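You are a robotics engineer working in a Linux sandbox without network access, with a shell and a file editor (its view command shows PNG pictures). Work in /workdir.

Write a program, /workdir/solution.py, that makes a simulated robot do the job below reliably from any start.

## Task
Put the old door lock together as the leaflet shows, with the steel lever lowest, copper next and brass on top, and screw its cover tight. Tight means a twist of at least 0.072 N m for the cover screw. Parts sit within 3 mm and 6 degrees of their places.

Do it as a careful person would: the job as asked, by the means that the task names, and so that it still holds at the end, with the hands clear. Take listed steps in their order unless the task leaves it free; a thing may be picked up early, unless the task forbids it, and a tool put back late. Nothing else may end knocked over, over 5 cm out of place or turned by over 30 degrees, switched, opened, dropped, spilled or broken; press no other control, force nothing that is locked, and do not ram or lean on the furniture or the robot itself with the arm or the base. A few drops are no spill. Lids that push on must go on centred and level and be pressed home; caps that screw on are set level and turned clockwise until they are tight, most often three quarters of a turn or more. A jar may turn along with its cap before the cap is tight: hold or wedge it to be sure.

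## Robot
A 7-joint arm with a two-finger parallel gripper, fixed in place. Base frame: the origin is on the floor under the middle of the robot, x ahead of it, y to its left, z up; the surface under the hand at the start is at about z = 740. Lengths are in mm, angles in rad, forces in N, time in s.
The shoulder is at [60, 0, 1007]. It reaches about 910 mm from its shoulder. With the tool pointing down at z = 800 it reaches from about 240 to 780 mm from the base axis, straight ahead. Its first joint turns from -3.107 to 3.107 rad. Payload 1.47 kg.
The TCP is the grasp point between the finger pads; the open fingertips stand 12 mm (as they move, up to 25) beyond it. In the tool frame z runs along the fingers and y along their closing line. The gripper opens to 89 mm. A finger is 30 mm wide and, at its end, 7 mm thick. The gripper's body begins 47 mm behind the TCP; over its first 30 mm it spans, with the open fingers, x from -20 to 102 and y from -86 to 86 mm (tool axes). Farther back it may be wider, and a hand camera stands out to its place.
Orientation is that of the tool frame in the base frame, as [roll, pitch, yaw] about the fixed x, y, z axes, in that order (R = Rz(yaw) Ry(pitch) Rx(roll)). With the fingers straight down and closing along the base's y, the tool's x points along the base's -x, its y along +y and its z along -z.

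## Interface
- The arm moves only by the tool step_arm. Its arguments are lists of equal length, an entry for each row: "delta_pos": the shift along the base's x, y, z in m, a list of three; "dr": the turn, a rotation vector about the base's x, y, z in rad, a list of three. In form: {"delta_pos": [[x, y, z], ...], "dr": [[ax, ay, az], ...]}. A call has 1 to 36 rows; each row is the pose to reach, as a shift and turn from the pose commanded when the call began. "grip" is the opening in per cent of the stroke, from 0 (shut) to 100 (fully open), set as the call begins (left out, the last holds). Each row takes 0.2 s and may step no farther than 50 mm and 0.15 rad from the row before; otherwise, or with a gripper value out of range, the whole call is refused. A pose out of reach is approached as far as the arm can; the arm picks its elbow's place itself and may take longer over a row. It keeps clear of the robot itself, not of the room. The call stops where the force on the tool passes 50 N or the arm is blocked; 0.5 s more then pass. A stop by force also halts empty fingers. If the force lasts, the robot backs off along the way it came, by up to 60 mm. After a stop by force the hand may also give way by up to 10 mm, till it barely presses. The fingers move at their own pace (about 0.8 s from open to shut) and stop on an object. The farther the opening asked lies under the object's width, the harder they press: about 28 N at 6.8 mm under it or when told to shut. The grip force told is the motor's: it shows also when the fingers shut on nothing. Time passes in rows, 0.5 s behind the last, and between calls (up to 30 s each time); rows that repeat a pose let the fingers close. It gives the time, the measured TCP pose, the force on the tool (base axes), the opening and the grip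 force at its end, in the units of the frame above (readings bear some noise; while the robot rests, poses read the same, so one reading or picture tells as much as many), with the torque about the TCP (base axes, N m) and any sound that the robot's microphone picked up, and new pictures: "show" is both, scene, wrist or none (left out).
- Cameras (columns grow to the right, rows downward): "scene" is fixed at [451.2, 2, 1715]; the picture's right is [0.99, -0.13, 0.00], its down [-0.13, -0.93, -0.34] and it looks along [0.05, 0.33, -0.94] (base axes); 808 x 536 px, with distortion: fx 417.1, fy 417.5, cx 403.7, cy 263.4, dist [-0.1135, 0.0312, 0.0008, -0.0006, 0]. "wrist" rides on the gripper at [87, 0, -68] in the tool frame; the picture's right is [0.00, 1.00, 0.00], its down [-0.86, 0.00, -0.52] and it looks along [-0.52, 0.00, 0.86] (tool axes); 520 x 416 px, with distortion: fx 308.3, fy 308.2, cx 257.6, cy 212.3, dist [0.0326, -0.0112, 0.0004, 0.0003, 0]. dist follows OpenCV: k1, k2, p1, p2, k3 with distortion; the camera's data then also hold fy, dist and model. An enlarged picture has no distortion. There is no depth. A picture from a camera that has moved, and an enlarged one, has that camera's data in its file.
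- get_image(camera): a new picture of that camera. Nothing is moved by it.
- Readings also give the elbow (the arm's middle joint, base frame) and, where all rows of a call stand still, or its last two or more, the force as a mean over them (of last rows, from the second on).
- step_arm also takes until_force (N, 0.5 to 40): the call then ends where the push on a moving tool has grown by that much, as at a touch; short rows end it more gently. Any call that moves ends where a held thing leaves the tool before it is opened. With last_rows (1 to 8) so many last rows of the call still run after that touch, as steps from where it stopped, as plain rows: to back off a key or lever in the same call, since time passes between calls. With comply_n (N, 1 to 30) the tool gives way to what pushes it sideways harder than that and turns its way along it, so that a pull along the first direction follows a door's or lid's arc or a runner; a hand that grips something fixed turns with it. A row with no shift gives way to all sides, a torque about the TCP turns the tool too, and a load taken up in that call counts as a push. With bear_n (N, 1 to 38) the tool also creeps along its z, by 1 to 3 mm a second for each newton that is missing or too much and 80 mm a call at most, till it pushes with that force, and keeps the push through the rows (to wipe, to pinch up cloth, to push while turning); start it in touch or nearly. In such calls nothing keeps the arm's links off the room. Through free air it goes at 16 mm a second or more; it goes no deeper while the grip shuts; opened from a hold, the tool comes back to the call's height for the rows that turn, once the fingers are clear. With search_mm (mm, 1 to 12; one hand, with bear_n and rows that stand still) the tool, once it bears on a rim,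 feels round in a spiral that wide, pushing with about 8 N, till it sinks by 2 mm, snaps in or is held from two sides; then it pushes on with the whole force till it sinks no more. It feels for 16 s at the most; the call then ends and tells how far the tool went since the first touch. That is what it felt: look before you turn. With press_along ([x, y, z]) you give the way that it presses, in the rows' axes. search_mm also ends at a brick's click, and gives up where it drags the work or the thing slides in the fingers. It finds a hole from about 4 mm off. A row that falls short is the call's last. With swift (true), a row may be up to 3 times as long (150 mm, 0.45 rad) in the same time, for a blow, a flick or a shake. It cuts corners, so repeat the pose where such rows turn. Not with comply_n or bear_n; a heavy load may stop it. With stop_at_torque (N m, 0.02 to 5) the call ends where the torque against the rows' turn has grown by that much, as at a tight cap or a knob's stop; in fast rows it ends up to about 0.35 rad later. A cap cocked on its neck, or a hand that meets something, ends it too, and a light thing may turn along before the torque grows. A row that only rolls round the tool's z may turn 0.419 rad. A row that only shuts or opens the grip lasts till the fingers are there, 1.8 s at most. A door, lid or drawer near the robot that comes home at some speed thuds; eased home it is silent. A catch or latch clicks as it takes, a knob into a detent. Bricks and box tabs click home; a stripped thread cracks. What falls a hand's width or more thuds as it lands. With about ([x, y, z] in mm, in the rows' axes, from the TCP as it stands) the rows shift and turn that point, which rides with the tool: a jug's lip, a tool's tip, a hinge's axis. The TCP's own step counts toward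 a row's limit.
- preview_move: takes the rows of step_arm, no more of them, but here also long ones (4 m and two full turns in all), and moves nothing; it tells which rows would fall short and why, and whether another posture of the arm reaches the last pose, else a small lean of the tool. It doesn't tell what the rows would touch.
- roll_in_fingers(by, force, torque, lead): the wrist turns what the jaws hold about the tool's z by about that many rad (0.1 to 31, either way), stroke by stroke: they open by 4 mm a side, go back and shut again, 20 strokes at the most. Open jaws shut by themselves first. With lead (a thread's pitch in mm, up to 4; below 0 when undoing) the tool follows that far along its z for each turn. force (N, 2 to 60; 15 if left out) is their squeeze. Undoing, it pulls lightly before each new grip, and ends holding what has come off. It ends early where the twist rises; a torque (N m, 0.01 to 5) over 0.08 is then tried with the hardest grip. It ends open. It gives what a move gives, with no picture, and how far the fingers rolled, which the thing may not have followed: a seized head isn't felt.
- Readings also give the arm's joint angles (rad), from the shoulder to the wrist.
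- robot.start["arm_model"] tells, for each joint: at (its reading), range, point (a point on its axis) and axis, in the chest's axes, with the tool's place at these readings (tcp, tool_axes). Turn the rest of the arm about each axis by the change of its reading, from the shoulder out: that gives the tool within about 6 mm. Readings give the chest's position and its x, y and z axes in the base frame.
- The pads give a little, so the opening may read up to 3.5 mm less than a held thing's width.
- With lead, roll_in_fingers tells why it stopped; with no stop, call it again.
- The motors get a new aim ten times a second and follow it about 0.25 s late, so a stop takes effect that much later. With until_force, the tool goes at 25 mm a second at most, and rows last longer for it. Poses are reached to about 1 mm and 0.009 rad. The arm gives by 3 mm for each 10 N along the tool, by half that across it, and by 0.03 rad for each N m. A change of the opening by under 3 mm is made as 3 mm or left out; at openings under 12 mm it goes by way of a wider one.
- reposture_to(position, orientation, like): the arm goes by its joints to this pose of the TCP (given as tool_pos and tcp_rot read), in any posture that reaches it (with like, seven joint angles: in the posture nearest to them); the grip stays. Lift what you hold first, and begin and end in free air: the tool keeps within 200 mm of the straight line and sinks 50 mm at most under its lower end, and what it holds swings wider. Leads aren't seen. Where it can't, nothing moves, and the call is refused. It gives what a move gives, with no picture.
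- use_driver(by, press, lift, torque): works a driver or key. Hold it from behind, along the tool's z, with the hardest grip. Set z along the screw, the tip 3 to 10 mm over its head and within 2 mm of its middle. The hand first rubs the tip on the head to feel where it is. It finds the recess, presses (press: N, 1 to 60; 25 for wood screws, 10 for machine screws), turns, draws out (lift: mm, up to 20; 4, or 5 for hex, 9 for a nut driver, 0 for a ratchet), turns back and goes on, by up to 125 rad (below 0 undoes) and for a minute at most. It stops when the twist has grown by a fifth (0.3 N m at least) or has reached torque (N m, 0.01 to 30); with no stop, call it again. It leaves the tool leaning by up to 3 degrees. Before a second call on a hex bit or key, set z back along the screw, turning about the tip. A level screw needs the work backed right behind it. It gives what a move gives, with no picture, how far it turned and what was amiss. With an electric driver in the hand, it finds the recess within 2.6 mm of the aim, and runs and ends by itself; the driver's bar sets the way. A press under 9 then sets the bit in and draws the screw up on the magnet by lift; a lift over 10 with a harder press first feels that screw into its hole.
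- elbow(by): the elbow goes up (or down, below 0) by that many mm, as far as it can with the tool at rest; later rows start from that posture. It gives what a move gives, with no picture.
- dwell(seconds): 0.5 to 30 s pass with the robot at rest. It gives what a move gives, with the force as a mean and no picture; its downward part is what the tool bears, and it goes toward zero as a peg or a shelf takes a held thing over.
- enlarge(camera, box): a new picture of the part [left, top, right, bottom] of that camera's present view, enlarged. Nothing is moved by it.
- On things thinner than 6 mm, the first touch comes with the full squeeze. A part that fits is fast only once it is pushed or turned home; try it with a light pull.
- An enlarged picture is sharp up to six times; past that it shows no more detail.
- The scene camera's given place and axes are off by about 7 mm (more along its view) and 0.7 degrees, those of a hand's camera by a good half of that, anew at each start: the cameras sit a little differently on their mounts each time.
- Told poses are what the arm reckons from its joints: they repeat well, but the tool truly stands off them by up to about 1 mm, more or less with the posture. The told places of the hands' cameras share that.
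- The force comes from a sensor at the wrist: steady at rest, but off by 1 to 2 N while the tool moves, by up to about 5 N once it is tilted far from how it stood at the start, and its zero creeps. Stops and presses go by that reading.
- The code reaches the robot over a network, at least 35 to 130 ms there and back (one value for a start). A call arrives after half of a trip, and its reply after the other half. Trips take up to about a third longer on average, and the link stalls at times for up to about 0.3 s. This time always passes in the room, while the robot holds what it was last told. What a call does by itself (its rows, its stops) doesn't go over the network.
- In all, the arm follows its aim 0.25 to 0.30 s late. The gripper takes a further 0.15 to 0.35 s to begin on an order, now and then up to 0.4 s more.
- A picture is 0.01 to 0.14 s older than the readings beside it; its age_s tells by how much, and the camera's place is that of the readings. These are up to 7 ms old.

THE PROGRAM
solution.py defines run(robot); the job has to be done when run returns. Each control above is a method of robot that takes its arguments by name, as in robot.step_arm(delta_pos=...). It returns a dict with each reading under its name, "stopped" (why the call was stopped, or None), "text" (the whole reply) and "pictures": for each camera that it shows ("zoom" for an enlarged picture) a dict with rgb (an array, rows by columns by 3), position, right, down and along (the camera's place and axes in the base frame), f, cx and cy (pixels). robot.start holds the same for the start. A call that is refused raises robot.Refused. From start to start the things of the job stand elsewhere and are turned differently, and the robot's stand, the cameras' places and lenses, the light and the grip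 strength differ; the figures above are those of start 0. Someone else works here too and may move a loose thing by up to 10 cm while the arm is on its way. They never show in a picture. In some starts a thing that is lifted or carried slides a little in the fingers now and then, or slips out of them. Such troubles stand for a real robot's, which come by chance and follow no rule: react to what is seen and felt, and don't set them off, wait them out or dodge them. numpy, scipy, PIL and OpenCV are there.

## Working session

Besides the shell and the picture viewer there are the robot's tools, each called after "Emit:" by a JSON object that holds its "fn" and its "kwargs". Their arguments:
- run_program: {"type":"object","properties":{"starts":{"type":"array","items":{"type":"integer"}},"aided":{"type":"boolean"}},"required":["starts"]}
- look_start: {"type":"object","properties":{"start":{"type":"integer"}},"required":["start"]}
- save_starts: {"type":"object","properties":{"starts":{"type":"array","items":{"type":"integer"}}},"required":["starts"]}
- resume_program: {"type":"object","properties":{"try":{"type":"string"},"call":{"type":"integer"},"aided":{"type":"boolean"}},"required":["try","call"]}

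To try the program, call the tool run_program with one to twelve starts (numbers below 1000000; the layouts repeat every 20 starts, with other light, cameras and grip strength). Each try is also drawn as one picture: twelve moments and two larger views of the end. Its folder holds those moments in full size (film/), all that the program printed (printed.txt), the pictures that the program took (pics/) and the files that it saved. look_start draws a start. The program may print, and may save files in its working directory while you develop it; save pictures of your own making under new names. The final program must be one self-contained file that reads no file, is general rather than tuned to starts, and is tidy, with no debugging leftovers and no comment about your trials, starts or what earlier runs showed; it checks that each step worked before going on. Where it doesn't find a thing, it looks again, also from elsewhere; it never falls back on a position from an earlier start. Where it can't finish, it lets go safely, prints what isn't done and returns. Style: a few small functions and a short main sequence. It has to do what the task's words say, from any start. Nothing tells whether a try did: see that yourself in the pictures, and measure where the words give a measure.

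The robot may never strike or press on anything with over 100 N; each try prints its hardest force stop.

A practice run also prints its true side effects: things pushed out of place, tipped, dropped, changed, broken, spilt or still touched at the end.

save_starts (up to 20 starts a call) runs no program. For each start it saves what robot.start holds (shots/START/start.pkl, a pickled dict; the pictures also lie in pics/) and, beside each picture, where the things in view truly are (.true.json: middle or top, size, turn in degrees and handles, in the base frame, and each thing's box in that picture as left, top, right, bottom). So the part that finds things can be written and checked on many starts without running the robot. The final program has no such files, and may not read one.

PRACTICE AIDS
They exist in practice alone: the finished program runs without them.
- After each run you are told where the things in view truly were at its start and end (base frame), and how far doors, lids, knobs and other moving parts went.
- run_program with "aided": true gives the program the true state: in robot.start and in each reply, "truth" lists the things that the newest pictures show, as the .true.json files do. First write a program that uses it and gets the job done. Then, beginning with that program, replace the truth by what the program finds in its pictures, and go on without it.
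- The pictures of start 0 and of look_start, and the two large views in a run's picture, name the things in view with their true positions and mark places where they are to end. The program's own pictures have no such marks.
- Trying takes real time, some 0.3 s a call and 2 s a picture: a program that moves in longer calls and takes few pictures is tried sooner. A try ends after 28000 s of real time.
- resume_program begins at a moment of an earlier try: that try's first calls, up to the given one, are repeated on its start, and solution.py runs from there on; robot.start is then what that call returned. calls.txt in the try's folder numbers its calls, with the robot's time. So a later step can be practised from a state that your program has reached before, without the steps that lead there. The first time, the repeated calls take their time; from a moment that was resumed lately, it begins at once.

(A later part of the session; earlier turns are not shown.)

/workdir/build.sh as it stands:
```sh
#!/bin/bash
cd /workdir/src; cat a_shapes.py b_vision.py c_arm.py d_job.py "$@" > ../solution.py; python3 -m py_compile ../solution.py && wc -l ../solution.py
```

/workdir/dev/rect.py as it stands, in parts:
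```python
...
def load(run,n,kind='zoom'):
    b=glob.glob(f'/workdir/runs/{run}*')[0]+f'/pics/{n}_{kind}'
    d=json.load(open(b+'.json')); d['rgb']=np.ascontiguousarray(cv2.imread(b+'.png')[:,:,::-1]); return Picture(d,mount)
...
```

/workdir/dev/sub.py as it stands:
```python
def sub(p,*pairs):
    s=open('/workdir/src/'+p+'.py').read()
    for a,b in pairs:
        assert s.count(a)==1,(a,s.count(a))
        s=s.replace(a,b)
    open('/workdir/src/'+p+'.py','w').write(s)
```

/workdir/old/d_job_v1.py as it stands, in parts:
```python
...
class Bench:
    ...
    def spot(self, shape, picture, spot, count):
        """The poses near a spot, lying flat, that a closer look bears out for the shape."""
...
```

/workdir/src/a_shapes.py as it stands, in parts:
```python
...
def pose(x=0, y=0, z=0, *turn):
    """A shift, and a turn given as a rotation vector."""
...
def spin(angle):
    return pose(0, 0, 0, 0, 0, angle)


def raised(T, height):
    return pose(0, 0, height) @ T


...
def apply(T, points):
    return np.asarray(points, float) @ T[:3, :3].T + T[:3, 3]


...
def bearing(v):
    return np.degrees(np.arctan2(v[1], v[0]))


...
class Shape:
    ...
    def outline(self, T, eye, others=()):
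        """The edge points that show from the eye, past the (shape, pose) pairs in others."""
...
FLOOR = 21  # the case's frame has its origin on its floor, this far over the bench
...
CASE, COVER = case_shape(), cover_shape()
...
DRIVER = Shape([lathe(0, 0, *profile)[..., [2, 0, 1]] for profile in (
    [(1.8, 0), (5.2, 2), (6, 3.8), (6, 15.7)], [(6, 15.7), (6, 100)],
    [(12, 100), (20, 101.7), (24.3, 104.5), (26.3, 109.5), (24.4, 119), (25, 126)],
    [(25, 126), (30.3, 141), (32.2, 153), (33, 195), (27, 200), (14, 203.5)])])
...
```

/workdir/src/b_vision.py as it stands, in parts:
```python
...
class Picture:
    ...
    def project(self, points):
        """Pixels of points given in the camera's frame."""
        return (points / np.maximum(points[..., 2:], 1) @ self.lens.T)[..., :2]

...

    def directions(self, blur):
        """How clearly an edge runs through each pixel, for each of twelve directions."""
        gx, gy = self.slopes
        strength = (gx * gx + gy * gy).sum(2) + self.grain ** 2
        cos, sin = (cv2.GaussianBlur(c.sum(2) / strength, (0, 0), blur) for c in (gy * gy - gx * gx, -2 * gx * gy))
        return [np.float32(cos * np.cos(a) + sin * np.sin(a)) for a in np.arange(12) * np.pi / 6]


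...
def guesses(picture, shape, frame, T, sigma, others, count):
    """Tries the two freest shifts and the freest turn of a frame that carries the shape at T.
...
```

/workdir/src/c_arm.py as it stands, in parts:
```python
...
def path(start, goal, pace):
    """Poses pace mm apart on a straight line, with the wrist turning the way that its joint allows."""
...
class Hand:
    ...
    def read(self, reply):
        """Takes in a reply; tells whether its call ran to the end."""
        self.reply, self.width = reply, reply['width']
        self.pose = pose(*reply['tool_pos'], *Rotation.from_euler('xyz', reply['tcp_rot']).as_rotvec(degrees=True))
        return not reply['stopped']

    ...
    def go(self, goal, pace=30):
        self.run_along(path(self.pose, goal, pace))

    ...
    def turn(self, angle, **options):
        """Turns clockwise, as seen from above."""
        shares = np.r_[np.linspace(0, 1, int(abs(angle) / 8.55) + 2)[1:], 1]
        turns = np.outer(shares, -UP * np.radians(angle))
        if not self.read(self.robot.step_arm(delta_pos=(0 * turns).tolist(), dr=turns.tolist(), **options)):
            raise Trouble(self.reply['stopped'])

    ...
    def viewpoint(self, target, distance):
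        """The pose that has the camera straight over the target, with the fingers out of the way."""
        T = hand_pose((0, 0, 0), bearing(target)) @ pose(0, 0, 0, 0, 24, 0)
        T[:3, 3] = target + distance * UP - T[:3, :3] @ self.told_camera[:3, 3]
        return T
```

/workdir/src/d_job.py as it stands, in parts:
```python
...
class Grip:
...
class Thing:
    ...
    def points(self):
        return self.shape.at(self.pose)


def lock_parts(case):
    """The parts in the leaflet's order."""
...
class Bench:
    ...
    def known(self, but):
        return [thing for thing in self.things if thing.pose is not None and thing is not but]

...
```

View /workdir/pics/b.png

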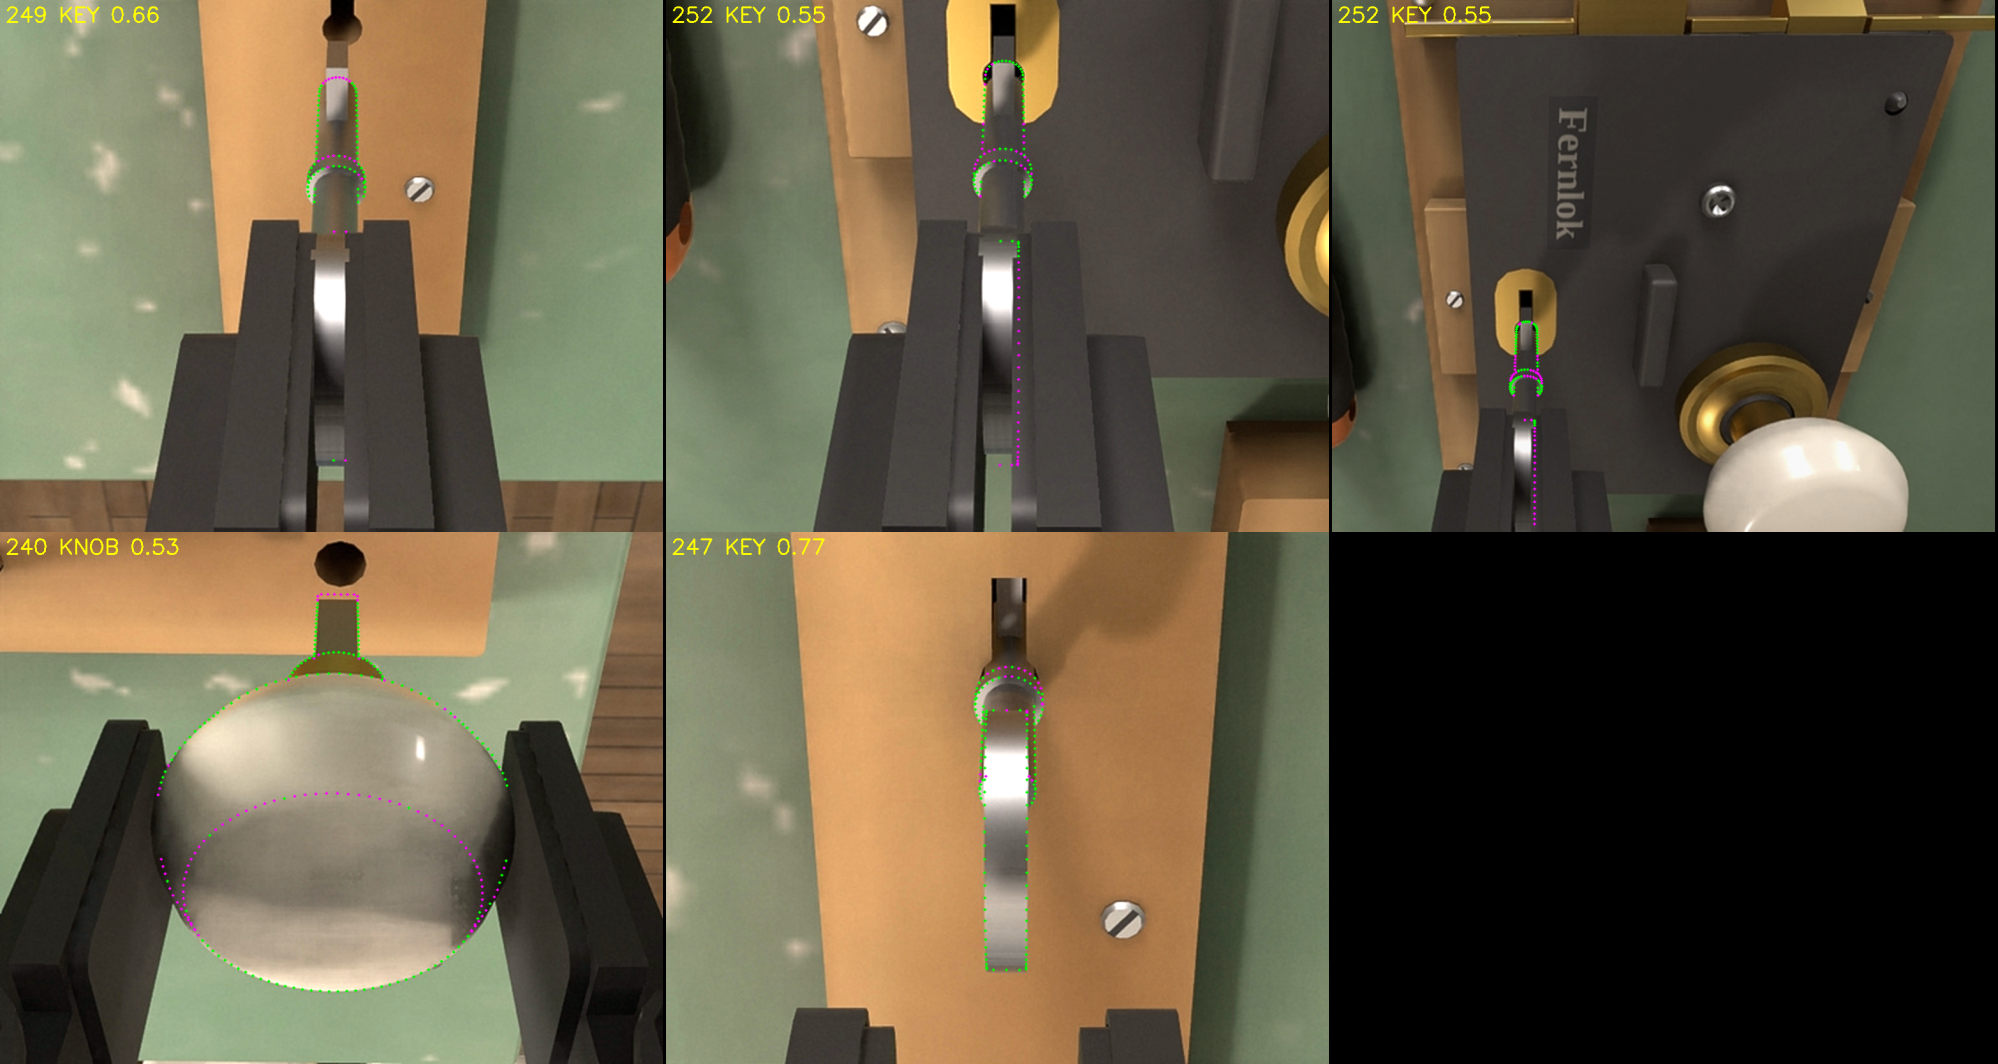

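```bash
cd /workdir; cp src/d_job.py old/d_job_v2.py; cp src/c_arm.py old/c_arm_v2.py; cp src/b_vision.py old/b_vision_v2.py; cat > src/exp2.py <<'E'


def run(robot):
    hand = Hand(robot)
    np.set_printoptions(precision=2, suppress=True, linewidth=200)
    def say(tag):
        r = hand.reply
        print(tag, r['time'], r['tool_pos'], r['joint angles'], r['elbow'], r['stopped'], [l for l in r.get('text', '').split('\n')][:1])
    grip = Grip((148, 0, -13), 180, 33, (60, 55), (0, 8, -8))
    G = grip.hand(60, 0)
    lying = pose(300, 294, 740) @ spin(-50) @ pose(-101, 0, 7.5, 0, -2.7, 0)
    screw = pose(409, 410, 784)
    heading = bearing(screw[:3, 3]) + 152
    over = pose(*screw[:3, 3]) @ pose(0, 0, 25) @ spin(heading - 180) @ pose(0, 0, 0, 0, -90, 0) @ G
    T = hand.viewpoint(screw[:3, 3], 300)
    hand.read(robot.reposture_to(position=T[:3, 3].tolist(), like=[0.8, -0.3, 0, 2, 0, 1, 0], orientation=Rotation.from_matrix(T[:3, :3]).as_euler('xyz').tolist()))
    hand.grip(33)
    for k in range(2):
        hand.go(raised(lying @ G, 110)); say('pick')
        hand.go(raised(lying @ G, 70)); say('pick')
        hand.go(raised(lying @ G, 130))
        hand.go(over); say('over')
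        for by in 40, 150:
            try:
                hand.read(robot.elbow(by=by)); say(f'elbow {by}')
            except robot.Refused as e:
                print('refused', e)
        about = (hand.pose[:3, :3] @ inv(G)[:3, 3]).tolist()
        for i in range(6):
            try:
                hand.turn(17, about=(hand.pose[:3, :3] @ inv(G)[:3, 3]).tolist())
            except Trouble as t:
                print(t)
            say(f'turn {i}')
        hand.go(over); say('back')
    hand.go(raised(lying @ G, 110)); say('pick')
    hand.read(robot.elbow(by=100)); say('elbow')
    hand.go(T); say('view')
    hand.read(robot.elbow(by=100)); say('elbow')
E
./build.sh exp2.py
```

```text
1002 ../solution.py
```

Emit:
{"fn": "run_program", "kwargs": {"starts": [5], "aided": true}}

```text
start 5: the program ran to its end; ended at 75 s after 32 calls; force stops 0; side effects: none; picture: runs/016_start5/film.png
truly, at the start (base frame, mm): latch bolt middle [329.0, 655.0, 747.0], turned -57.0 degrees; dead bolt middle [313.0, 557.0, 748.0], turned -47.0 degrees; spindle hub middle [684.0, 340.0, 750.0], turned -48.0 degrees; steel lever middle [219.0, 481.0, 755.0], turned -45.0 degrees; copper lever middle [258.0, 520.0, 755.0], turned -45.0 degrees; brass lever middle [179.0, 441.0, 755.0], turned -45.0 degrees; lock cover middle [544.0, 141.0, 748.0], turned -53.0 degrees; knob rose middle [724.0, 237.0, 744.0], turned -53.0 degrees; door knob middle [668.0, 194.0, 781.0], turned -45.0 degrees; door key middle [612.0, 251.0, 777.0], turned -45.0 degrees; cover screw middle [566.0, 297.0, 766.0], turned -45.0 degrees; cross screwdriver middle [300.0, 294.0, 755.0], turned 130.0 degrees
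truly, at the end (base frame, mm): latch bolt middle [329.0, 655.0, 747.0], turned -57.0 degrees; dead bolt middle [313.0, 557.0, 748.0], turned -47.0 degrees; spindle hub middle [684.0, 340.0, 750.0], turned -48.0 degrees; steel lever middle [219.0, 481.0, 755.0], turned -45.0 degrees; copper lever middle [258.0, 520.0, 755.0], turned -45.0 degrees; brass lever middle [179.0, 441.0, 755.0], turned -45.0 degrees; lock cover middle [544.0, 141.0, 748.0], turned -53.0 degrees; knob rose middle [724.0, 237.0, 744.0], turned -53.0 degrees; door knob middle [668.0, 194.0, 781.0], turned -45.0 degrees; door key middle [612.0, 251.0, 777.0], turned -45.0 degrees; cover screw middle [566.0, 297.0, 766.0], turned -45.0 degrees; cross screwdriver middle [300.0, 294.0, 755.0], turned 130.0 degrees; leaflet middle [616.0, 636.0, 873.0], turned -33.0 degrees
 -0.634, 1.573, -0.243, 1.375, -1.204] [87.8, 164.1, 1254.0] None ['time: 26.1']
turn 4 27.3 [405.1, 420.8, 977.9] [1.501, 0.597, -0.637, 1.335, -0.105, 1.585, -1.04] [104.9, 196.9, 1225.1] None ['time: 27.3']
turn 5 28.6 [408.2, 420.9, 977.6] [1.393, 0.731, -0.639, 1.107, 0.028, 1.78, -0.85] [131.1, 218.0, 1196.9] None ['time: 28.6']
back 34.0 [397.5, 406.4, 978.3] [1.48, -0.063, -0.515, 2.22, -0.592, 0.634, -2.058] [88.2, 25.0, 1301.9] None ['time: 34.0']
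pick 39.3 [343.0, 242.6, 877.2] [2.192, -0.428, -1.913, 2.356, 0.564, 1.131, -2.309] [179.9, -82.9, 1266.0] None ['time: 39.3']
pick 40.7 [342.8, 242.8, 837.5] [2.32, -0.536, -2.049, 2.361, 0.506, 1.031, -2.332] [209.9, -92.9, 1246.9] None ['time: 40.7']
over 47.5 [397.1, 406.6, 978.0] [1.456, -0.061, -0.489, 2.222, -0.6, 0.634, -2.051] [88.0, 25.1, 1301.9] None ['time: 47.5']
elbow 40 48.4 [397.1, 406.5, 978.0] [1.456, -0.063, -0.489, 2.222, -0.6, 0.634, -2.051] [88.0, 25.1, 1301.9] None ['time: 48.4']
elbow 150 49.3 [397.1, 406.5, 978.0] [1.456, -0.063, -0.489, 2.222, -0.6, 0.634, -2.051] [88.0, 25.1, 1301.9] None ['time: 49.3']
turn 0 50.6 [396.9, 408.9, 978.0] [1.461, 0.017, -0.442, 2.11, -0.606, 0.815, -1.747] [88.0, 50.0, 1299.0] None ['time: 50.6']
turn 1 51.8 [395.9, 413.6, 977.7] [1.473, 0.136, -0.417, 1.95, -0.546, 1.021, -1.506] [90.0, 84.9, 1291.0] None ['time: 51.8']
turn 2 53.0 [397.6, 417.0, 977.7] [1.513, 0.271, -0.471, 1.772, -0.433, 1.204, -1.323] [91.0, 122.0, 1277.1] None ['time: 53.0']
turn 3 54.2 [400.4, 419.9, 977.7] [1.478, 0.414, -0.478, 1.567, -0.314, 1.391, -1.152] [99.0, 156.9, 1256.8] None ['time: 54.2']
turn 4 55.4 [403.7, 421.3, 977.8] [1.417, 0.553, -0.494, 1.353, -0.188, 1.58, -0.983] [114.1, 187.3, 1231.9] None ['time: 55.4']
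turn 5 56.6 [407.4, 421.9, 977.7] [1.353, 0.709, -0.555, 1.11, -0.023, 1.775, -0.819] [135.9, 213.0, 1200.1] None ['time: 56.6']
back 62.1 [396.9, 407.1, 978.5] [1.344, -0.059, -0.379, 2.224, -0.59, 0.627, -2.053] [86.2, 26.1, 1302.2] None ['time: 62.1']
pick 67.3 [344.0, 243.0, 876.6] [1.253, 0.36, -1.091, 2.285, 1.051, 1.611, -2.695] [144.0, 105.0, 1272.9] None ['time: 67.3']
elbow 68.3 [343.9, 243.1, 876.5] [1.157, 0.305, -0.981, 2.29, 1.016, 1.56, -2.67] [145.9, 87.9, 1278.1] None ['time: 68.3']
view 73.5 [372.7, 372.4, 987.2] [1.023, -0.22, -0.134, 2.368, -0.134, 0.578, 0.201] [58.9, -15.0, 1304.1] None ['time: 73.5']
elbow 74.5 [372.8, 372.3, 987.0] [1.023, -0.22, -0.134, 2.368, -0.134, 0.578, 0.199] [58.9, -15.0, 1304.1] None ['time: 74.5']
```

```bash
cd /workdir; cat runs/016_start5/printed.txt | cut -c1-150 | head -16; grep -E 'turn [06] ' runs/015_start10/printed.txt | cut -c1-200 | head -30; python3 - <<'E'
import pickle
s=pickle.load(open('/workdir/shots/0/start.pkl','rb'))
print(s['arm_model'])
E
```

```text
pick 11.1 [343.5, 242.9, 877.3] [2.101, -0.574, -1.81, 2.365, 0.414, 1.066, -2.19] [190.1, -120.1, 1246.1] None ['time: 11.1']
pick 12.5 [342.7, 242.5, 837.0] [2.203, -0.665, -1.937, 2.379, 0.356, 0.969, -2.213] [215.0, -129.0, 1226.0] None ['time: 12.5']
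over 19.4 [397.3, 406.2, 978.3] [1.604, -0.065, -0.634, 2.215, -0.609, 0.648, -2.047] [90.0, 24.0, 1301.9] None ['time: 19.4']
elbow 40 20.3 [397.3, 406.2, 978.3] [1.604, -0.065, -0.634, 2.215, -0.609, 0.648, -2.047] [90.0, 24.0, 1301.9] None ['time: 20.3']
elbow 150 21.2 [397.3, 406.2, 978.3] [1.604, -0.065, -0.634, 2.215, -0.609, 0.648, -2.047] [90.0, 24.0, 1301.9] None ['time: 21.2']
turn 0 22.4 [397.0, 409.2, 978.0] [1.607, 0.024, -0.586, 2.101, -0.6, 0.826, -1.749] [87.0, 52.1, 1299.0] None ['time: 22.4']
turn 1 23.6 [398.0, 412.9, 978.3] [1.607, 0.143, -0.565, 1.953, -0.517, 1.005, -1.529] [84.9, 87.0, 1291.0] None ['time: 23.6']
turn 2 24.9 [399.4, 416.9, 978.3] [1.646, 0.297, -0.63, 1.768, -0.374, 1.189, -1.372] [80.9, 128.0, 1275.2] None ['time: 24.9']
turn 3 26.1 [402.1, 418.1, 978.4] [1.592, 0.44, -0.634, 1.573, -0.243, 1.375, -1.204] [87.8, 164.1, 1254.0] None ['time: 26.1']
turn 4 27.3 [405.1, 420.8, 977.9] [1.501, 0.597, -0.637, 1.335, -0.105, 1.585, -1.04] [104.9, 196.9, 1225.1] None ['time: 27.3']
turn 5 28.6 [408.2, 420.9, 977.6] [1.393, 0.731, -0.639, 1.107, 0.028, 1.78, -0.85] [131.1, 218.0, 1196.9] None ['time: 28.6']
back 34.0 [397.5, 406.4, 978.3] [1.48, -0.063, -0.515, 2.22, -0.592, 0.634, -2.058] [88.2, 25.0, 1301.9] None ['time: 34.0']
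pick 39.3 [343.0, 242.6, 877.2] [2.192, -0.428, -1.913, 2.356, 0.564, 1.131, -2.309] [179.9, -82.9, 1266.0] None ['time: 39.3']
pick 40.7 [342.8, 242.8, 837.5] [2.32, -0.536, -2.049, 2.361, 0.506, 1.031, -2.332] [209.9, -92.9, 1246.9] None ['time: 40.7']
over 47.5 [397.1, 406.6, 978.0] [1.456, -0.061, -0.489, 2.222, -0.6, 0.634, -2.051] [88.0, 25.1, 1301.9] None ['time: 47.5']
elbow 40 48.4 [397.1, 406.5, 978.0] [1.456, -0.063, -0.489, 2.222, -0.6, 0.634, -2.051] [88.0, 25.1, 1301.9] None ['time: 48.4']
   turn 6 tip [-1.13  0.69 18.27] t 1078.4 F [-2.2, -0.9, 6.9] M [-0.12, 0.05, 0.02] w 33.5 [-0.627, -0.475, 1.545, 2.243, 0.178, 0.539, -2.482]
   turn 6 tip [ 0.1   1.58 18.35] t 1150.9 F [-1.9, -1.8, 11.8] M [-0.26, 0.01, 0.04] w 33.5 [-0.66, -0.454, 1.574, 2.22, 0.141, 0.562, -2.457]
   turn 6 tip [ 0.31  2.03 18.24] t 1151.9 F [-1.2, -1.0, 8.4] M [-0.17, -0.05, 0.13] w 33.5 [-0.686, -0.489, 1.602, 2.187, 0.129, 0.614, -2.342]
   turn 6 tip [-0.63  0.6  18.07] t 1225.4 F [-1.8, -0.1, 3.5] M [-0.09, 0.04, -0.01] w 33.5 [-0.641, -0.473, 1.555, 2.231, 0.185, 0.559, -2.487]
   turn 6 tip [-0.66 -0.22 17.64] t 1346.2 F [-1.9, -0.5, 5.4] M [-0.09, 0.0, -0.01] w 33.5 [0.208, 0.016, 0.778, 2.204, -0.653, 0.658, -1.899]
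   turn 6 tip [-0.46  0.   17.64] t 1347.2 F [-2.2, -0.9, 7.7] M [-0.16, 0.01, 0.03] w 33.5 [0.234, 0.059, 0.787, 2.152, -0.702, 0.757, -1.759]
   turn 6 tip [-0.68  0.36 17.61] t 1348.3 F [-2.1, -1.1, 6.7] M [-0.21, 0.01, 0.22] w 33.5 [0.26, 0.101, 0.791, 2.101, -0.73, 0.846, -1.648]
   turn 0 tip [-0.56  0.29 17.64] t 1349.3 F [-1.9, -0.9, 7.4] M [-0.09, -0.04, 0.17] w 33.5 [0.262, 0.099, 0.791, 2.103, -0.733, 0.846, -1.642]
   turn 0 tip [-0.69  0.41 17.64] t 1350.3 F [-1.7, -0.8, 7.4] M [-0.08, -0.02, 0.14] w 33.5 [0.262, 0.099, 0.791, 2.103, -0.733, 0.846, -1.641]
   turn 6 tip [-0.55  0.63 17.77] t 1351.4 F [-2.0, -0.7, 7.1] M [-0.21, 0.02, 0.22] w 33.5 [0.297, 0.145, 0.789, 2.049, -0.759, 0.941, -1.527]
   turn 0 tip [-0.35  0.82 17.79] t 1352.4 F [-1.8, -0.6, 7.0] M [-0.16, 0.03, 0.14] w 33.5 [0.297, 0.145, 0.789, 2.049, -0.759, 0.942, -1.525]
   turn 0 tip [-0.35  0.82 17.79] t 1353.4 F [-1.9, -0.7, 7.0] M [-0.15, 0.02, 0.14] w 33.5 [0.297, 0.145, 0.787, 2.049, -0.759, 0.942, -1.525]
   turn 6 tip [-0.18  0.76 17.97] t 1354.4 F [-1.7, -1.0, 7.3] M [-0.19, -0.11, 0.29] w 33.5 [0.333, 0.197, 0.782, 1.986, -0.773, 1.037, -1.429]
   turn 0 tip [-0.47  0.79 17.94] t 1355.4 F [-1.8, -0.9, 7.0] M [-0.14, -0.12, 0.18] w 33.5 [0.335, 0.197, 0.782, 1.986, -0.773, 1.038, -1.428]
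   turn 0 tip [-0.46  0.76 17.94] t 1356.4 F [-1.6, -0.8, 7.1] M [-0.14, -0.11, 0.15] w 33.5 [0.335, 0.197, 0.78, 1.984, -0.773, 1.038, -1.426]
   turn 6 tip [-0.35  0.8  17.93] t 1357.4 F [-2.1, -0.6, 7.3] M [-0.13, -0.1, 0.33] w 33.5 [0.368, 0.237, 0.77, 1.934, -0.778, 1.117, -1.332]
   turn 0 tip [-0.27  0.85 17.93] t 1358.4 F [-2.1, -0.7, 7.5] M [-0.15, -0.09, 0.3] w 33.5 [0.37, 0.239, 0.77, 1.932, -0.778, 1.117, -1.332]
   turn 0 tip [-0.41  1.11 17.93] t 1359.4 F [-2.1, -0.5, 7.4] M [-0.14, -0.09, 0.22] w 33.5 [0.37, 0.239, 0.77, 1.932, -0.778, 1.119, -1.33]
{'at': [1.09956, -0.23562, 0.00087, 1.9066, -0.00017, 1.47114, -2.04151], 'range': [[-3.05433, 3.05433], [-2.02458, 2.05949], [-3.05433, 3.05433], [-0.05236, 3.15905], [-3.05433, 3.05433], [-1.65806, 3.10669], [-3.05433, 3.05433]], 'point': [[60.0, 0.0, 0.0], [60.0, 0.0, 0.0], [28.9, -60.9, 284.9], [52.1, -15.4, 297.2], [210.1, 295.2, 340.0], [210.1, 295.2, 340.0], [244.6, 362.9, 242.9]], 'axis': [[0.0, 0.0, 1.0], [-0.891, 0.4541, 0.0], [-0.106, -0.208, 0.9724], [-0.8913, 0.4534, -0.0002], [0.4511, 0.8868, -0.1001], [-0.8913, 0.4534, -0.0004], [0.0001, -0.0007, -1.0]], 'slides': [False, False, False, False, False, False, False], 'tcp': [244.6, 362.8, 93.2], 'tool_axes': [[-1.0, -0.0003, -0.0001], [-0.0003, 1.0, -0.0007], [0.0001, -0.0007, -1.0]]}
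```

```bash
cd /workdir; python3 - <<'E'
s=open('src/exp2.py').read()
a=s.index("    for k in range(2):")
s=s[:a]+'''    hand.go(raised(over, 60))
    for k in range(3):
        H = raised(over, 60)
        hand.read(robot.reposture_to(position=H[:3, 3].tolist(), like=[-0.653, -0.478, 1.557, 2.224, 0.213, 0.562, -2.496], orientation=Rotation.from_matrix(H[:3, :3]).as_euler('xyz').tolist())); say('bad')
        hand.go(over); say('over')
        for j in range(k):
            hand.read(robot.elbow(by=100)); say(f'elbow')
        for i in range(17):
            try:
                hand.turn(6, about=(hand.pose[:3, :3] @ inv(G)[:3, 3]).tolist())
            except Trouble as t:
                print(t)
            if i % 3 == 0: say(f'turn {i}')
        hand.go(over); say('back')
        hand.go(raised(over, 60))
'''
open('src/exp2.py','w').write(s.replace(", [l for l in r.get('text', '').split('\\n')][:1]",""))
E
./build.sh exp2.py
```

```text
995 ../solution.py
```

Emit:
{"fn": "run_program", "kwargs": {"starts": [5], "aided": true}}

```text
start 5: the program ran to its end; ended at 97 s after 69 calls; force stops 0; side effects: none; picture: runs/017_start5/film.png
truly, at the start (base frame, mm): latch bolt middle [329.0, 655.0, 747.0], turned -57.0 degrees; dead bolt middle [313.0, 557.0, 748.0], turned -47.0 degrees; spindle hub middle [684.0, 340.0, 750.0], turned -48.0 degrees; steel lever middle [219.0, 481.0, 755.0], turned -45.0 degrees; copper lever middle [258.0, 520.0, 755.0], turned -45.0 degrees; brass lever middle [179.0, 441.0, 755.0], turned -45.0 degrees; lock cover middle [544.0, 141.0, 748.0], turned -53.0 degrees; knob rose middle [724.0, 237.0, 744.0], turned -53.0 degrees; door knob middle [668.0, 194.0, 781.0], turned -45.0 degrees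; door key middle [612.0, 251.0, 777.0], turned -45.0 degrees; cover screw middle [566.0, 297.0, 766.0], turned -45.0 degrees; cross screwdriver middle [300.0, 294.0, 755.0], turned 130.0 degrees
truly, at the end (base frame, mm): spindle hub middle [684.0, 340.0, 750.0], turned -48.0 degrees; steel lever middle [219.0, 481.0, 755.0], turned -45.0 degrees; copper lever middle [258.0, 520.0, 755.0], turned -45.0 degrees; brass lever middle [179.0, 441.0, 755.0], turned -45.0 degrees; lock cover middle [544.0, 141.0, 748.0], turned -53.0 degrees; knob rose middle [724.0, 237.0, 744.0], turned -53.0 degrees; door knob middle [668.0, 194.0, 781.0], turned -45.0 degrees; door key middle [612.0, 251.0, 777.0], turned -45.0 degrees; cover screw middle [566.0, 297.0, 766.0], turned -45.0 degrees; cross screwdriver middle [300.0, 294.0, 755.0], turned 130.0 degrees; leaflet middle [616.0, 636.0, 873.0], turned -33.0 degrees
, 247.0, 1172.0] None
back 38.9 [398.0, 406.4, 978.4] [-0.316, -0.187, 1.241, 2.243, -0.262, 0.555, -2.286] [39.1, 59.0, 1297.9] None
bad 41.2 [397.3, 406.8, 1038.2] [-0.318, -0.367, 1.185, 2.142, 0.075, 0.702, -2.566] [-6.8, 73.1, 1288.3] None
over 42.9 [397.0, 406.0, 977.6] [-0.443, -0.319, 1.353, 2.257, -0.014, 0.529, -2.466] [9.1, 81.0, 1289.3] None
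elbow 43.9 [396.9, 406.0, 977.7] [-0.403, -0.269, 1.319, 2.255, -0.11, 0.532, -2.395] [19.9, 72.1, 1293.0] None
turn 0 44.9 [397.5, 406.9, 977.6] [-0.49, -0.298, 1.41, 2.218, -0.119, 0.586, -2.281] [16.0, 81.9, 1290.0] None
turn 3 48.0 [397.0, 410.5, 977.7] [-0.714, -0.433, 1.628, 2.075, -0.049, 0.784, -2.014] [-1.1, 122.0, 1272.2] None
turn 6 51.0 [398.2, 414.7, 977.6] [-0.911, -0.546, 1.787, 1.892, 0.019, 1.009, -1.777] [0.9, 159.1, 1252.1] None
turn 9 54.1 [400.7, 418.0, 977.3] [-1.098, -0.674, 1.888, 1.672, 0.113, 1.257, -1.573] [15.0, 196.8, 1226.1] None
turn 12 57.1 [403.8, 420.3, 977.4] [-1.274, -0.805, 1.936, 1.431, 0.229, 1.508, -1.368] [42.0, 229.0, 1197.3] None
turn 15 60.2 [407.4, 421.1, 977.0] [-1.466, -0.913, 1.97, 1.176, 0.342, 1.756, -1.14] [83.0, 248.1, 1170.0] None
back 66.6 [398.1, 406.8, 978.6] [-0.333, -0.192, 1.258, 2.241, -0.255, 0.555, -2.293] [38.0, 60.0, 1298.2] None
bad 69.0 [397.5, 406.6, 1038.2] [-0.311, -0.358, 1.18, 2.14, 0.056, 0.705, -2.555] [-4.9, 72.0, 1288.1] None
over 70.7 [397.1, 406.3, 978.1] [-0.45, -0.332, 1.358, 2.257, 0.009, 0.527, -2.478] [6.1, 83.2, 1287.9] None
elbow 71.7 [397.3, 406.1, 977.2] [-0.419, -0.281, 1.332, 2.257, -0.091, 0.527, -2.405] [17.0, 74.9, 1291.9] None
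elbow 72.7 [397.2, 406.1, 977.2] [-0.307, -0.188, 1.232, 2.251, -0.272, 0.543, -2.276] [38.8, 59.0, 1298.0] None
turn 0 73.8 [396.6, 407.4, 977.9] [-0.4, -0.187, 1.342, 2.211, -0.325, 0.609, -2.126] [41.0, 64.1, 1296.9] None
turn 3 76.9 [396.9, 411.8, 977.9] [-0.768, -0.279, 1.728, 2.068, -0.274, 0.805, -1.852] [32.1, 99.1, 1286.0] None
turn 6 80.0 [397.6, 414.9, 977.7] [-0.944, -0.464, 1.857, 1.895, -0.087, 1.007, -1.696] [15.9, 147.1, 1261.9] None
turn 9 83.0 [399.8, 418.7, 977.4] [-1.114, -0.632, 1.934, 1.677, 0.063, 1.248, -1.527] [21.0, 191.0, 1232.0] None
turn 12 86.0 [403.5, 421.9, 977.0] [-1.293, -0.778, 1.981, 1.426, 0.188, 1.504, -1.342] [45.9, 225.2, 1201.1] None
turn 15 89.1 [407.0, 423.2, 977.6] [-1.485, -0.897, 2.011, 1.162, 0.314, 1.758, -1.117] [85.9, 246.0, 1172.2] None
back 95.5 [397.5, 407.1, 977.6] [-0.829, 0.19, 1.843, 2.196, -0.806, 0.73, -1.918] [125.1, 2.9, 1297.0] None
```

```bash
cd /workdir; cat runs/017_start5/printed.txt | cut -c1-170
```

```text
bad 14.6 [397.5, 406.2, 1037.0] [-0.323, -0.37, 1.19, 2.145, 0.065, 0.7, -2.557] [-8.0, 74.0, 1287.0] None
over 16.0 [397.1, 406.7, 979.0] [-0.45, -0.323, 1.356, 2.25, 0.009, 0.536, -2.482] [8.2, 81.9, 1288.0] None
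turn 0 17.0 [397.4, 408.1, 979.1] [-0.525, -0.363, 1.433, 2.211, 0.01, 0.59, -2.374] [1.9, 94.0, 1283.0] None
turn 3 20.1 [397.3, 411.4, 978.9] [-0.707, -0.475, 1.606, 2.075, 0.031, 0.78, -2.079] [-9.1, 127.9, 1267.0] None
turn 6 23.2 [398.3, 414.3, 978.8] [-0.901, -0.562, 1.766, 1.892, 0.051, 1.011, -1.796] [-1.9, 160.9, 1248.9] None
turn 9 26.3 [399.1, 418.1, 978.4] [-1.084, -0.661, 1.883, 1.684, 0.11, 1.246, -1.56] [14.0, 194.1, 1227.9] None
turn 12 29.3 [402.3, 420.6, 978.5] [-1.267, -0.794, 1.936, 1.442, 0.223, 1.501, -1.367] [40.0, 227.3, 1199.0] None
turn 15 32.4 [405.7, 421.8, 978.4] [-1.457, -0.904, 1.969, 1.187, 0.339, 1.747, -1.138] [79.9, 247.0, 1172.0] None
back 38.9 [398.0, 406.4, 978.4] [-0.316, -0.187, 1.241, 2.243, -0.262, 0.555, -2.286] [39.1, 59.0, 1297.9] None
bad 41.2 [397.3, 406.8, 1038.2] [-0.318, -0.367, 1.185, 2.142, 0.075, 0.702, -2.566] [-6.8, 73.1, 1288.3] None
over 42.9 [397.0, 406.0, 977.6] [-0.443, -0.319, 1.353, 2.257, -0.014, 0.529, -2.466] [9.1, 81.0, 1289.3] None
elbow 43.9 [396.9, 406.0, 977.7] [-0.403, -0.269, 1.319, 2.255, -0.11, 0.532, -2.395] [19.9, 72.1, 1293.0] None
turn 0 44.9 [397.5, 406.9, 977.6] [-0.49, -0.298, 1.41, 2.218, -0.119, 0.586, -2.281] [16.0, 81.9, 1290.0] None
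turn 3 48.0 [397.0, 410.5, 977.7] [-0.714, -0.433, 1.628, 2.075, -0.049, 0.784, -2.014] [-1.1, 122.0, 1272.2] None
turn 6 51.0 [398.2, 414.7, 977.6] [-0.911, -0.546, 1.787, 1.892, 0.019, 1.009, -1.777] [0.9, 159.1, 1252.1] None
turn 9 54.1 [400.7, 418.0, 977.3] [-1.098, -0.674, 1.888, 1.672, 0.113, 1.257, -1.573] [15.0, 196.8, 1226.1] None
turn 12 57.1 [403.8, 420.3, 977.4] [-1.274, -0.805, 1.936, 1.431, 0.229, 1.508, -1.368] [42.0, 229.0, 1197.3] None
turn 15 60.2 [407.4, 421.1, 977.0] [-1.466, -0.913, 1.97, 1.176, 0.342, 1.756, -1.14] [83.0, 248.1, 1170.0] None
back 66.6 [398.1, 406.8, 978.6] [-0.333, -0.192, 1.258, 2.241, -0.255, 0.555, -2.293] [38.0, 60.0, 1298.2] None
bad 69.0 [397.5, 406.6, 1038.2] [-0.311, -0.358, 1.18, 2.14, 0.056, 0.705, -2.555] [-4.9, 72.0, 1288.1] None
over 70.7 [397.1, 406.3, 978.1] [-0.45, -0.332, 1.358, 2.257, 0.009, 0.527, -2.478] [6.1, 83.2, 1287.9] None
elbow 71.7 [397.3, 406.1, 977.2] [-0.419, -0.281, 1.332, 2.257, -0.091, 0.527, -2.405] [17.0, 74.9, 1291.9] None
elbow 72.7 [397.2, 406.1, 977.2] [-0.307, -0.188, 1.232, 2.251, -0.272, 0.543, -2.276] [38.8, 59.0, 1298.0] None
turn 0 73.8 [396.6, 407.4, 977.9] [-0.4, -0.187, 1.342, 2.211, -0.325, 0.609, -2.126] [41.0, 64.1, 1296.9] None
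turn 3 76.9 [396.9, 411.8, 977.9] [-0.768, -0.279, 1.728, 2.068, -0.274, 0.805, -1.852] [32.1, 99.1, 1286.0] None
turn 6 80.0 [397.6, 414.9, 977.7] [-0.944, -0.464, 1.857, 1.895, -0.087, 1.007, -1.696] [15.9, 147.1, 1261.9] None
turn 9 83.0 [399.8, 418.7, 977.4] [-1.114, -0.632, 1.934, 1.677, 0.063, 1.248, -1.527] [21.0, 191.0, 1232.0] None
turn 12 86.0 [403.5, 421.9, 977.0] [-1.293, -0.778, 1.981, 1.426, 0.188, 1.504, -1.342] [45.9, 225.2, 1201.1] None
turn 15 89.1 [407.0, 423.2, 977.6] [-1.485, -0.897, 2.011, 1.162, 0.314, 1.758, -1.117] [85.9, 246.0, 1172.2] None
back 95.5 [397.5, 407.1, 977.6] [-0.829, 0.19, 1.843, 2.196, -0.806, 0.73, -1.918] [125.1, 2.9, 1297.0] None
```

```bash
cd /workdir; cat dev/sub.py; python3 - <<'E'
import sys; sys.path.insert(0,'dev')
from sub import sub
sub('b_vision',('''    def directions(self, blur):''','''    def blot(self, shape, T):
        """Wipes out the edges of a thing that is already known."""
        pixels = self.project(apply(inv(self.camera) @ T, shape.points[self.outline(shape, T, ())]))
        keep = np.ones(self.rgb.shape[:2], np.uint8)
        keep[tuple(np.int32(pixels.round()).T[::-1])] = 0
        self.slopes = [slope * cv2.erode(keep, np.ones((7, 7)))[..., None] for slope in self.slopes]

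    def directions(self, blur):'''))
E
cat > dev/scores.py <<'E'
import sys,glob,json,re,time
sys.path.insert(0,'/workdir/dev')
exec(''.join(open(f'/workdir/src/{f}.py').read() for f in ('a_shapes','b_vision','c_arm','d_job')))
for s in map(int,sys.argv[1].split(',')):
    d=f'/workdir/runs/015_start{s}'; txt=open(d+'/printed.txt').read()
    v=list(map(float,re.findall(r'-?\d+\.?\d*',[l for l in txt.split('\n') if l.startswith('calibrated')][0])))
    case=pose(*v[:3])@spin(v[3]); mount=pose(*v[4:10])
    truth={t['name']:t for t in json.load(open(f'/workdir/shots/{s}/pics/000_scene.true.json'))['things']}
    P=[]
    for f in sorted(glob.glob(d+'/pics/*zoom.json'),key=lambda f:int(f.split('/')[-1].split('_')[0])):
        j=json.load(open(f))
        if j['f']<330 and abs(j['position'][2]-1041)<8: P.append(dict(j,rgb=cv2.imread(f[:-4]+'png')[:,:,::-1].copy()))
    parts=lock_parts(None); drv=Thing('screwdriver',DRIVER,lies=(0, 0, 7.5, 0, -2.7, 0))
    names={'hub':'spindle hub','cover':'lock cover','rose':'knob rose','screwdriver':'cross screwdriver'}
    out=[]
    for t in [*parts,drv]:
        n=names.get(t.name,t.name)
        if t.in_rack or n not in truth or t.name in('copper lever','brass lever'): continue
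        c=np.array(truth[n]['centre'])
        k=min(range(min(6,len(P))),key=lambda k:norm(np.array(P[k]['position'])[:2]-c[:2]))
        pic=Picture(P[k],mount); spot=pose(*pic.camera[:2,3],v[2]-FLOOR)@spin(v[3])
        lying=pose(*-t.shape.middle[:2])@pose(*t.lies); r=[]
        for b in 0,1:
            if b: pic.blot(CASE,case)
            G=guesses(pic,t.shape,spot,spot@lying,np.array([75,60,.1,.1,.1,1e3]),(),6)[0]
            hit=[i for i,(sc,x) in enumerate(G) if norm((spot@pose(*x))[:2,3]-c[:2])<12]
            false=max([sc for i,(sc,x) in enumerate(G) if i not in hit]+[0])
            r.append(f'{hit[0]}:{G[hit[0]][0]:.2f}/{false:.2f}' if hit else f'-/{false:.2f}')
        out.append(f'{t.name[:5]} {r[0]} {r[1]}')
    print(s,' | '.join(out),flush=True)
E
(python3 dev/scores.py 1,2,3,5,6,7 > /tmp/s1 2>&1 &  python3 dev/scores.py 8,9,10,11,12,13 > /tmp/s2 2>&1; wait); cat /tmp/s1 /tmp/s2
```

```text
def sub(p,*pairs):
    s=open('/workdir/src/'+p+'.py').read()
    for a,b in pairs:
        assert s.count(a)==1,(a,s.count(a))
        s=s.replace(a,b)
    open('/workdir/src/'+p+'.py','w').write(s)
1 hub 0:0.33/0.30 0:0.33/0.30 | dead  0:0.52/0.33 0:0.52/0.32 | latch 0:0.36/0.27 0:0.36/0.27 | steel 0:0.52/0.41 0:0.52/0.41 | cover 0:0.46/0.18 0:0.46/0.18 | rose 0:0.73/0.00 0:0.73/0.00 | screw 0:0.51/0.40 0:0.51/0.40
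2 hub 0:0.49/0.00 0:0.49/0.00 | dead  0:0.47/0.33 0:0.47/0.33 | latch 0:0.37/0.24 0:0.37/0.24 | steel 0:0.57/0.41 0:0.57/0.41 | cover 0:0.41/0.17 0:0.41/0.17 | rose 0:0.72/0.00 0:0.72/0.00 | screw 0:0.48/0.34 0:0.48/0.34
3 hub 0:0.44/0.00 0:0.44/0.00 | dead  1:0.30/0.30 0:0.30/0.25 | latch 0:0.34/0.26 0:0.34/0.26 | steel 0:0.52/0.41 0:0.52/0.41 | cover 0:0.39/0.18 0:0.39/0.18 | rose 0:0.70/0.00 0:0.70/0.00 | screw 0:0.48/0.31 0:0.48/0.24
5 hub 0:0.37/0.27 0:0.37/0.27 | dead  0:0.35/0.31 0:0.35/0.31 | latch 0:0.37/0.24 0:0.37/0.24 | steel 0:0.55/0.35 0:0.55/0.35 | cover 0:0.42/0.17 0:0.42/0.17 | rose 0:0.74/0.00 0:0.74/0.00 | screw 0:0.45/0.33 0:0.45/0.33
6 hub 0:0.39/0.33 0:0.39/0.33 | dead  0:0.43/0.36 0:0.43/0.27 | latch 0:0.51/0.25 0:0.51/0.25 | steel 0:0.53/0.52 0:0.53/0.52 | cover 0:0.36/0.18 0:0.36/0.18 | rose 0:0.78/0.00 0:0.78/0.00 | screw 0:0.48/0.32 0:0.48/0.32
7 hub 0:0.38/0.31 0:0.38/0.31 | dead  0:0.41/0.35 0:0.41/0.35 | latch 0:0.37/0.28 0:0.37/0.28 | steel 0:0.62/0.40 0:0.62/0.40 | cover 0:0.45/0.20 0:0.45/0.20 | rose 0:0.74/0.00 0:0.74/0.00 | screw 0:0.51/0.33 0:0.51/0.30
8 hub 0:0.46/0.00 0:0.46/0.00 | dead  0:0.38/0.32 0:0.38/0.31 | latch 0:0.38/0.25 0:0.38/0.25 | steel 0:0.54/0.45 0:0.54/0.45 | cover 0:0.40/0.20 0:0.40/0.20 | rose 0:0.78/0.00 0:0.78/0.00 | screw 0:0.45/0.34 0:0.45/0.30
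9 hub 0:0.45/0.00 0:0.45/0.00 | dead  1:0.35/0.36 1:0.35/0.36 | latch 0:0.39/0.26 0:0.39/0.26 | steel 0:0.60/0.40 0:0.60/0.40 | cover 0:0.49/0.20 0:0.49/0.20 | rose 0:0.76/0.00 0:0.76/0.00
10 hub 0:0.45/0.34 0:0.45/0.34 | dead  0:0.44/0.33 0:0.44/0.33 | latch -/0.43 -/0.43 | steel 0:0.55/0.44 0:0.55/0.44 | cover 0:0.41/0.18 0:0.41/0.17 | rose 0:0.79/0.00 0:0.79/0.00 | screw 0:0.51/0.38 0:0.51/0.33
11 hub -/0.51 -/0.51 | dead  0:0.45/0.40 0:0.45/0.40 | latch 0:0.47/0.27 0:0.47/0.27 | steel 0:0.58/0.45 0:0.58/0.45 | cover 0:0.52/0.23 0:0.52/0.23 | rose 0:0.77/0.00 0:0.77/0.00 | screw 0:0.56/0.39 0:0.56/0.38
12 hub 0:0.40/0.33 0:0.40/0.33 | dead  1:0.37/0.38 1:0.37/0.38 | latch 0:0.39/0.32 0:0.39/0.32 | steel 0:0.48/0.44 0:0.48/0.44 | cover 0:0.39/0.17 0:0.39/0.17 | rose -/0.24 -/0.24
13 hub 0:0.34/0.33 0:0.34/0.33 | dead  0:0.42/0.39 0:0.42/0.39 | latch 0:0.48/0.32 0:0.48/0.32 | steel 0:0.56/0.43 0:0.56/0.43 | cover 0:0.47/0.18 0:0.47/0.17 | rose 0:0.76/0.00 0:0.76/0.00 | screw 0:0.56/0.36 0:0.56/0.33
```

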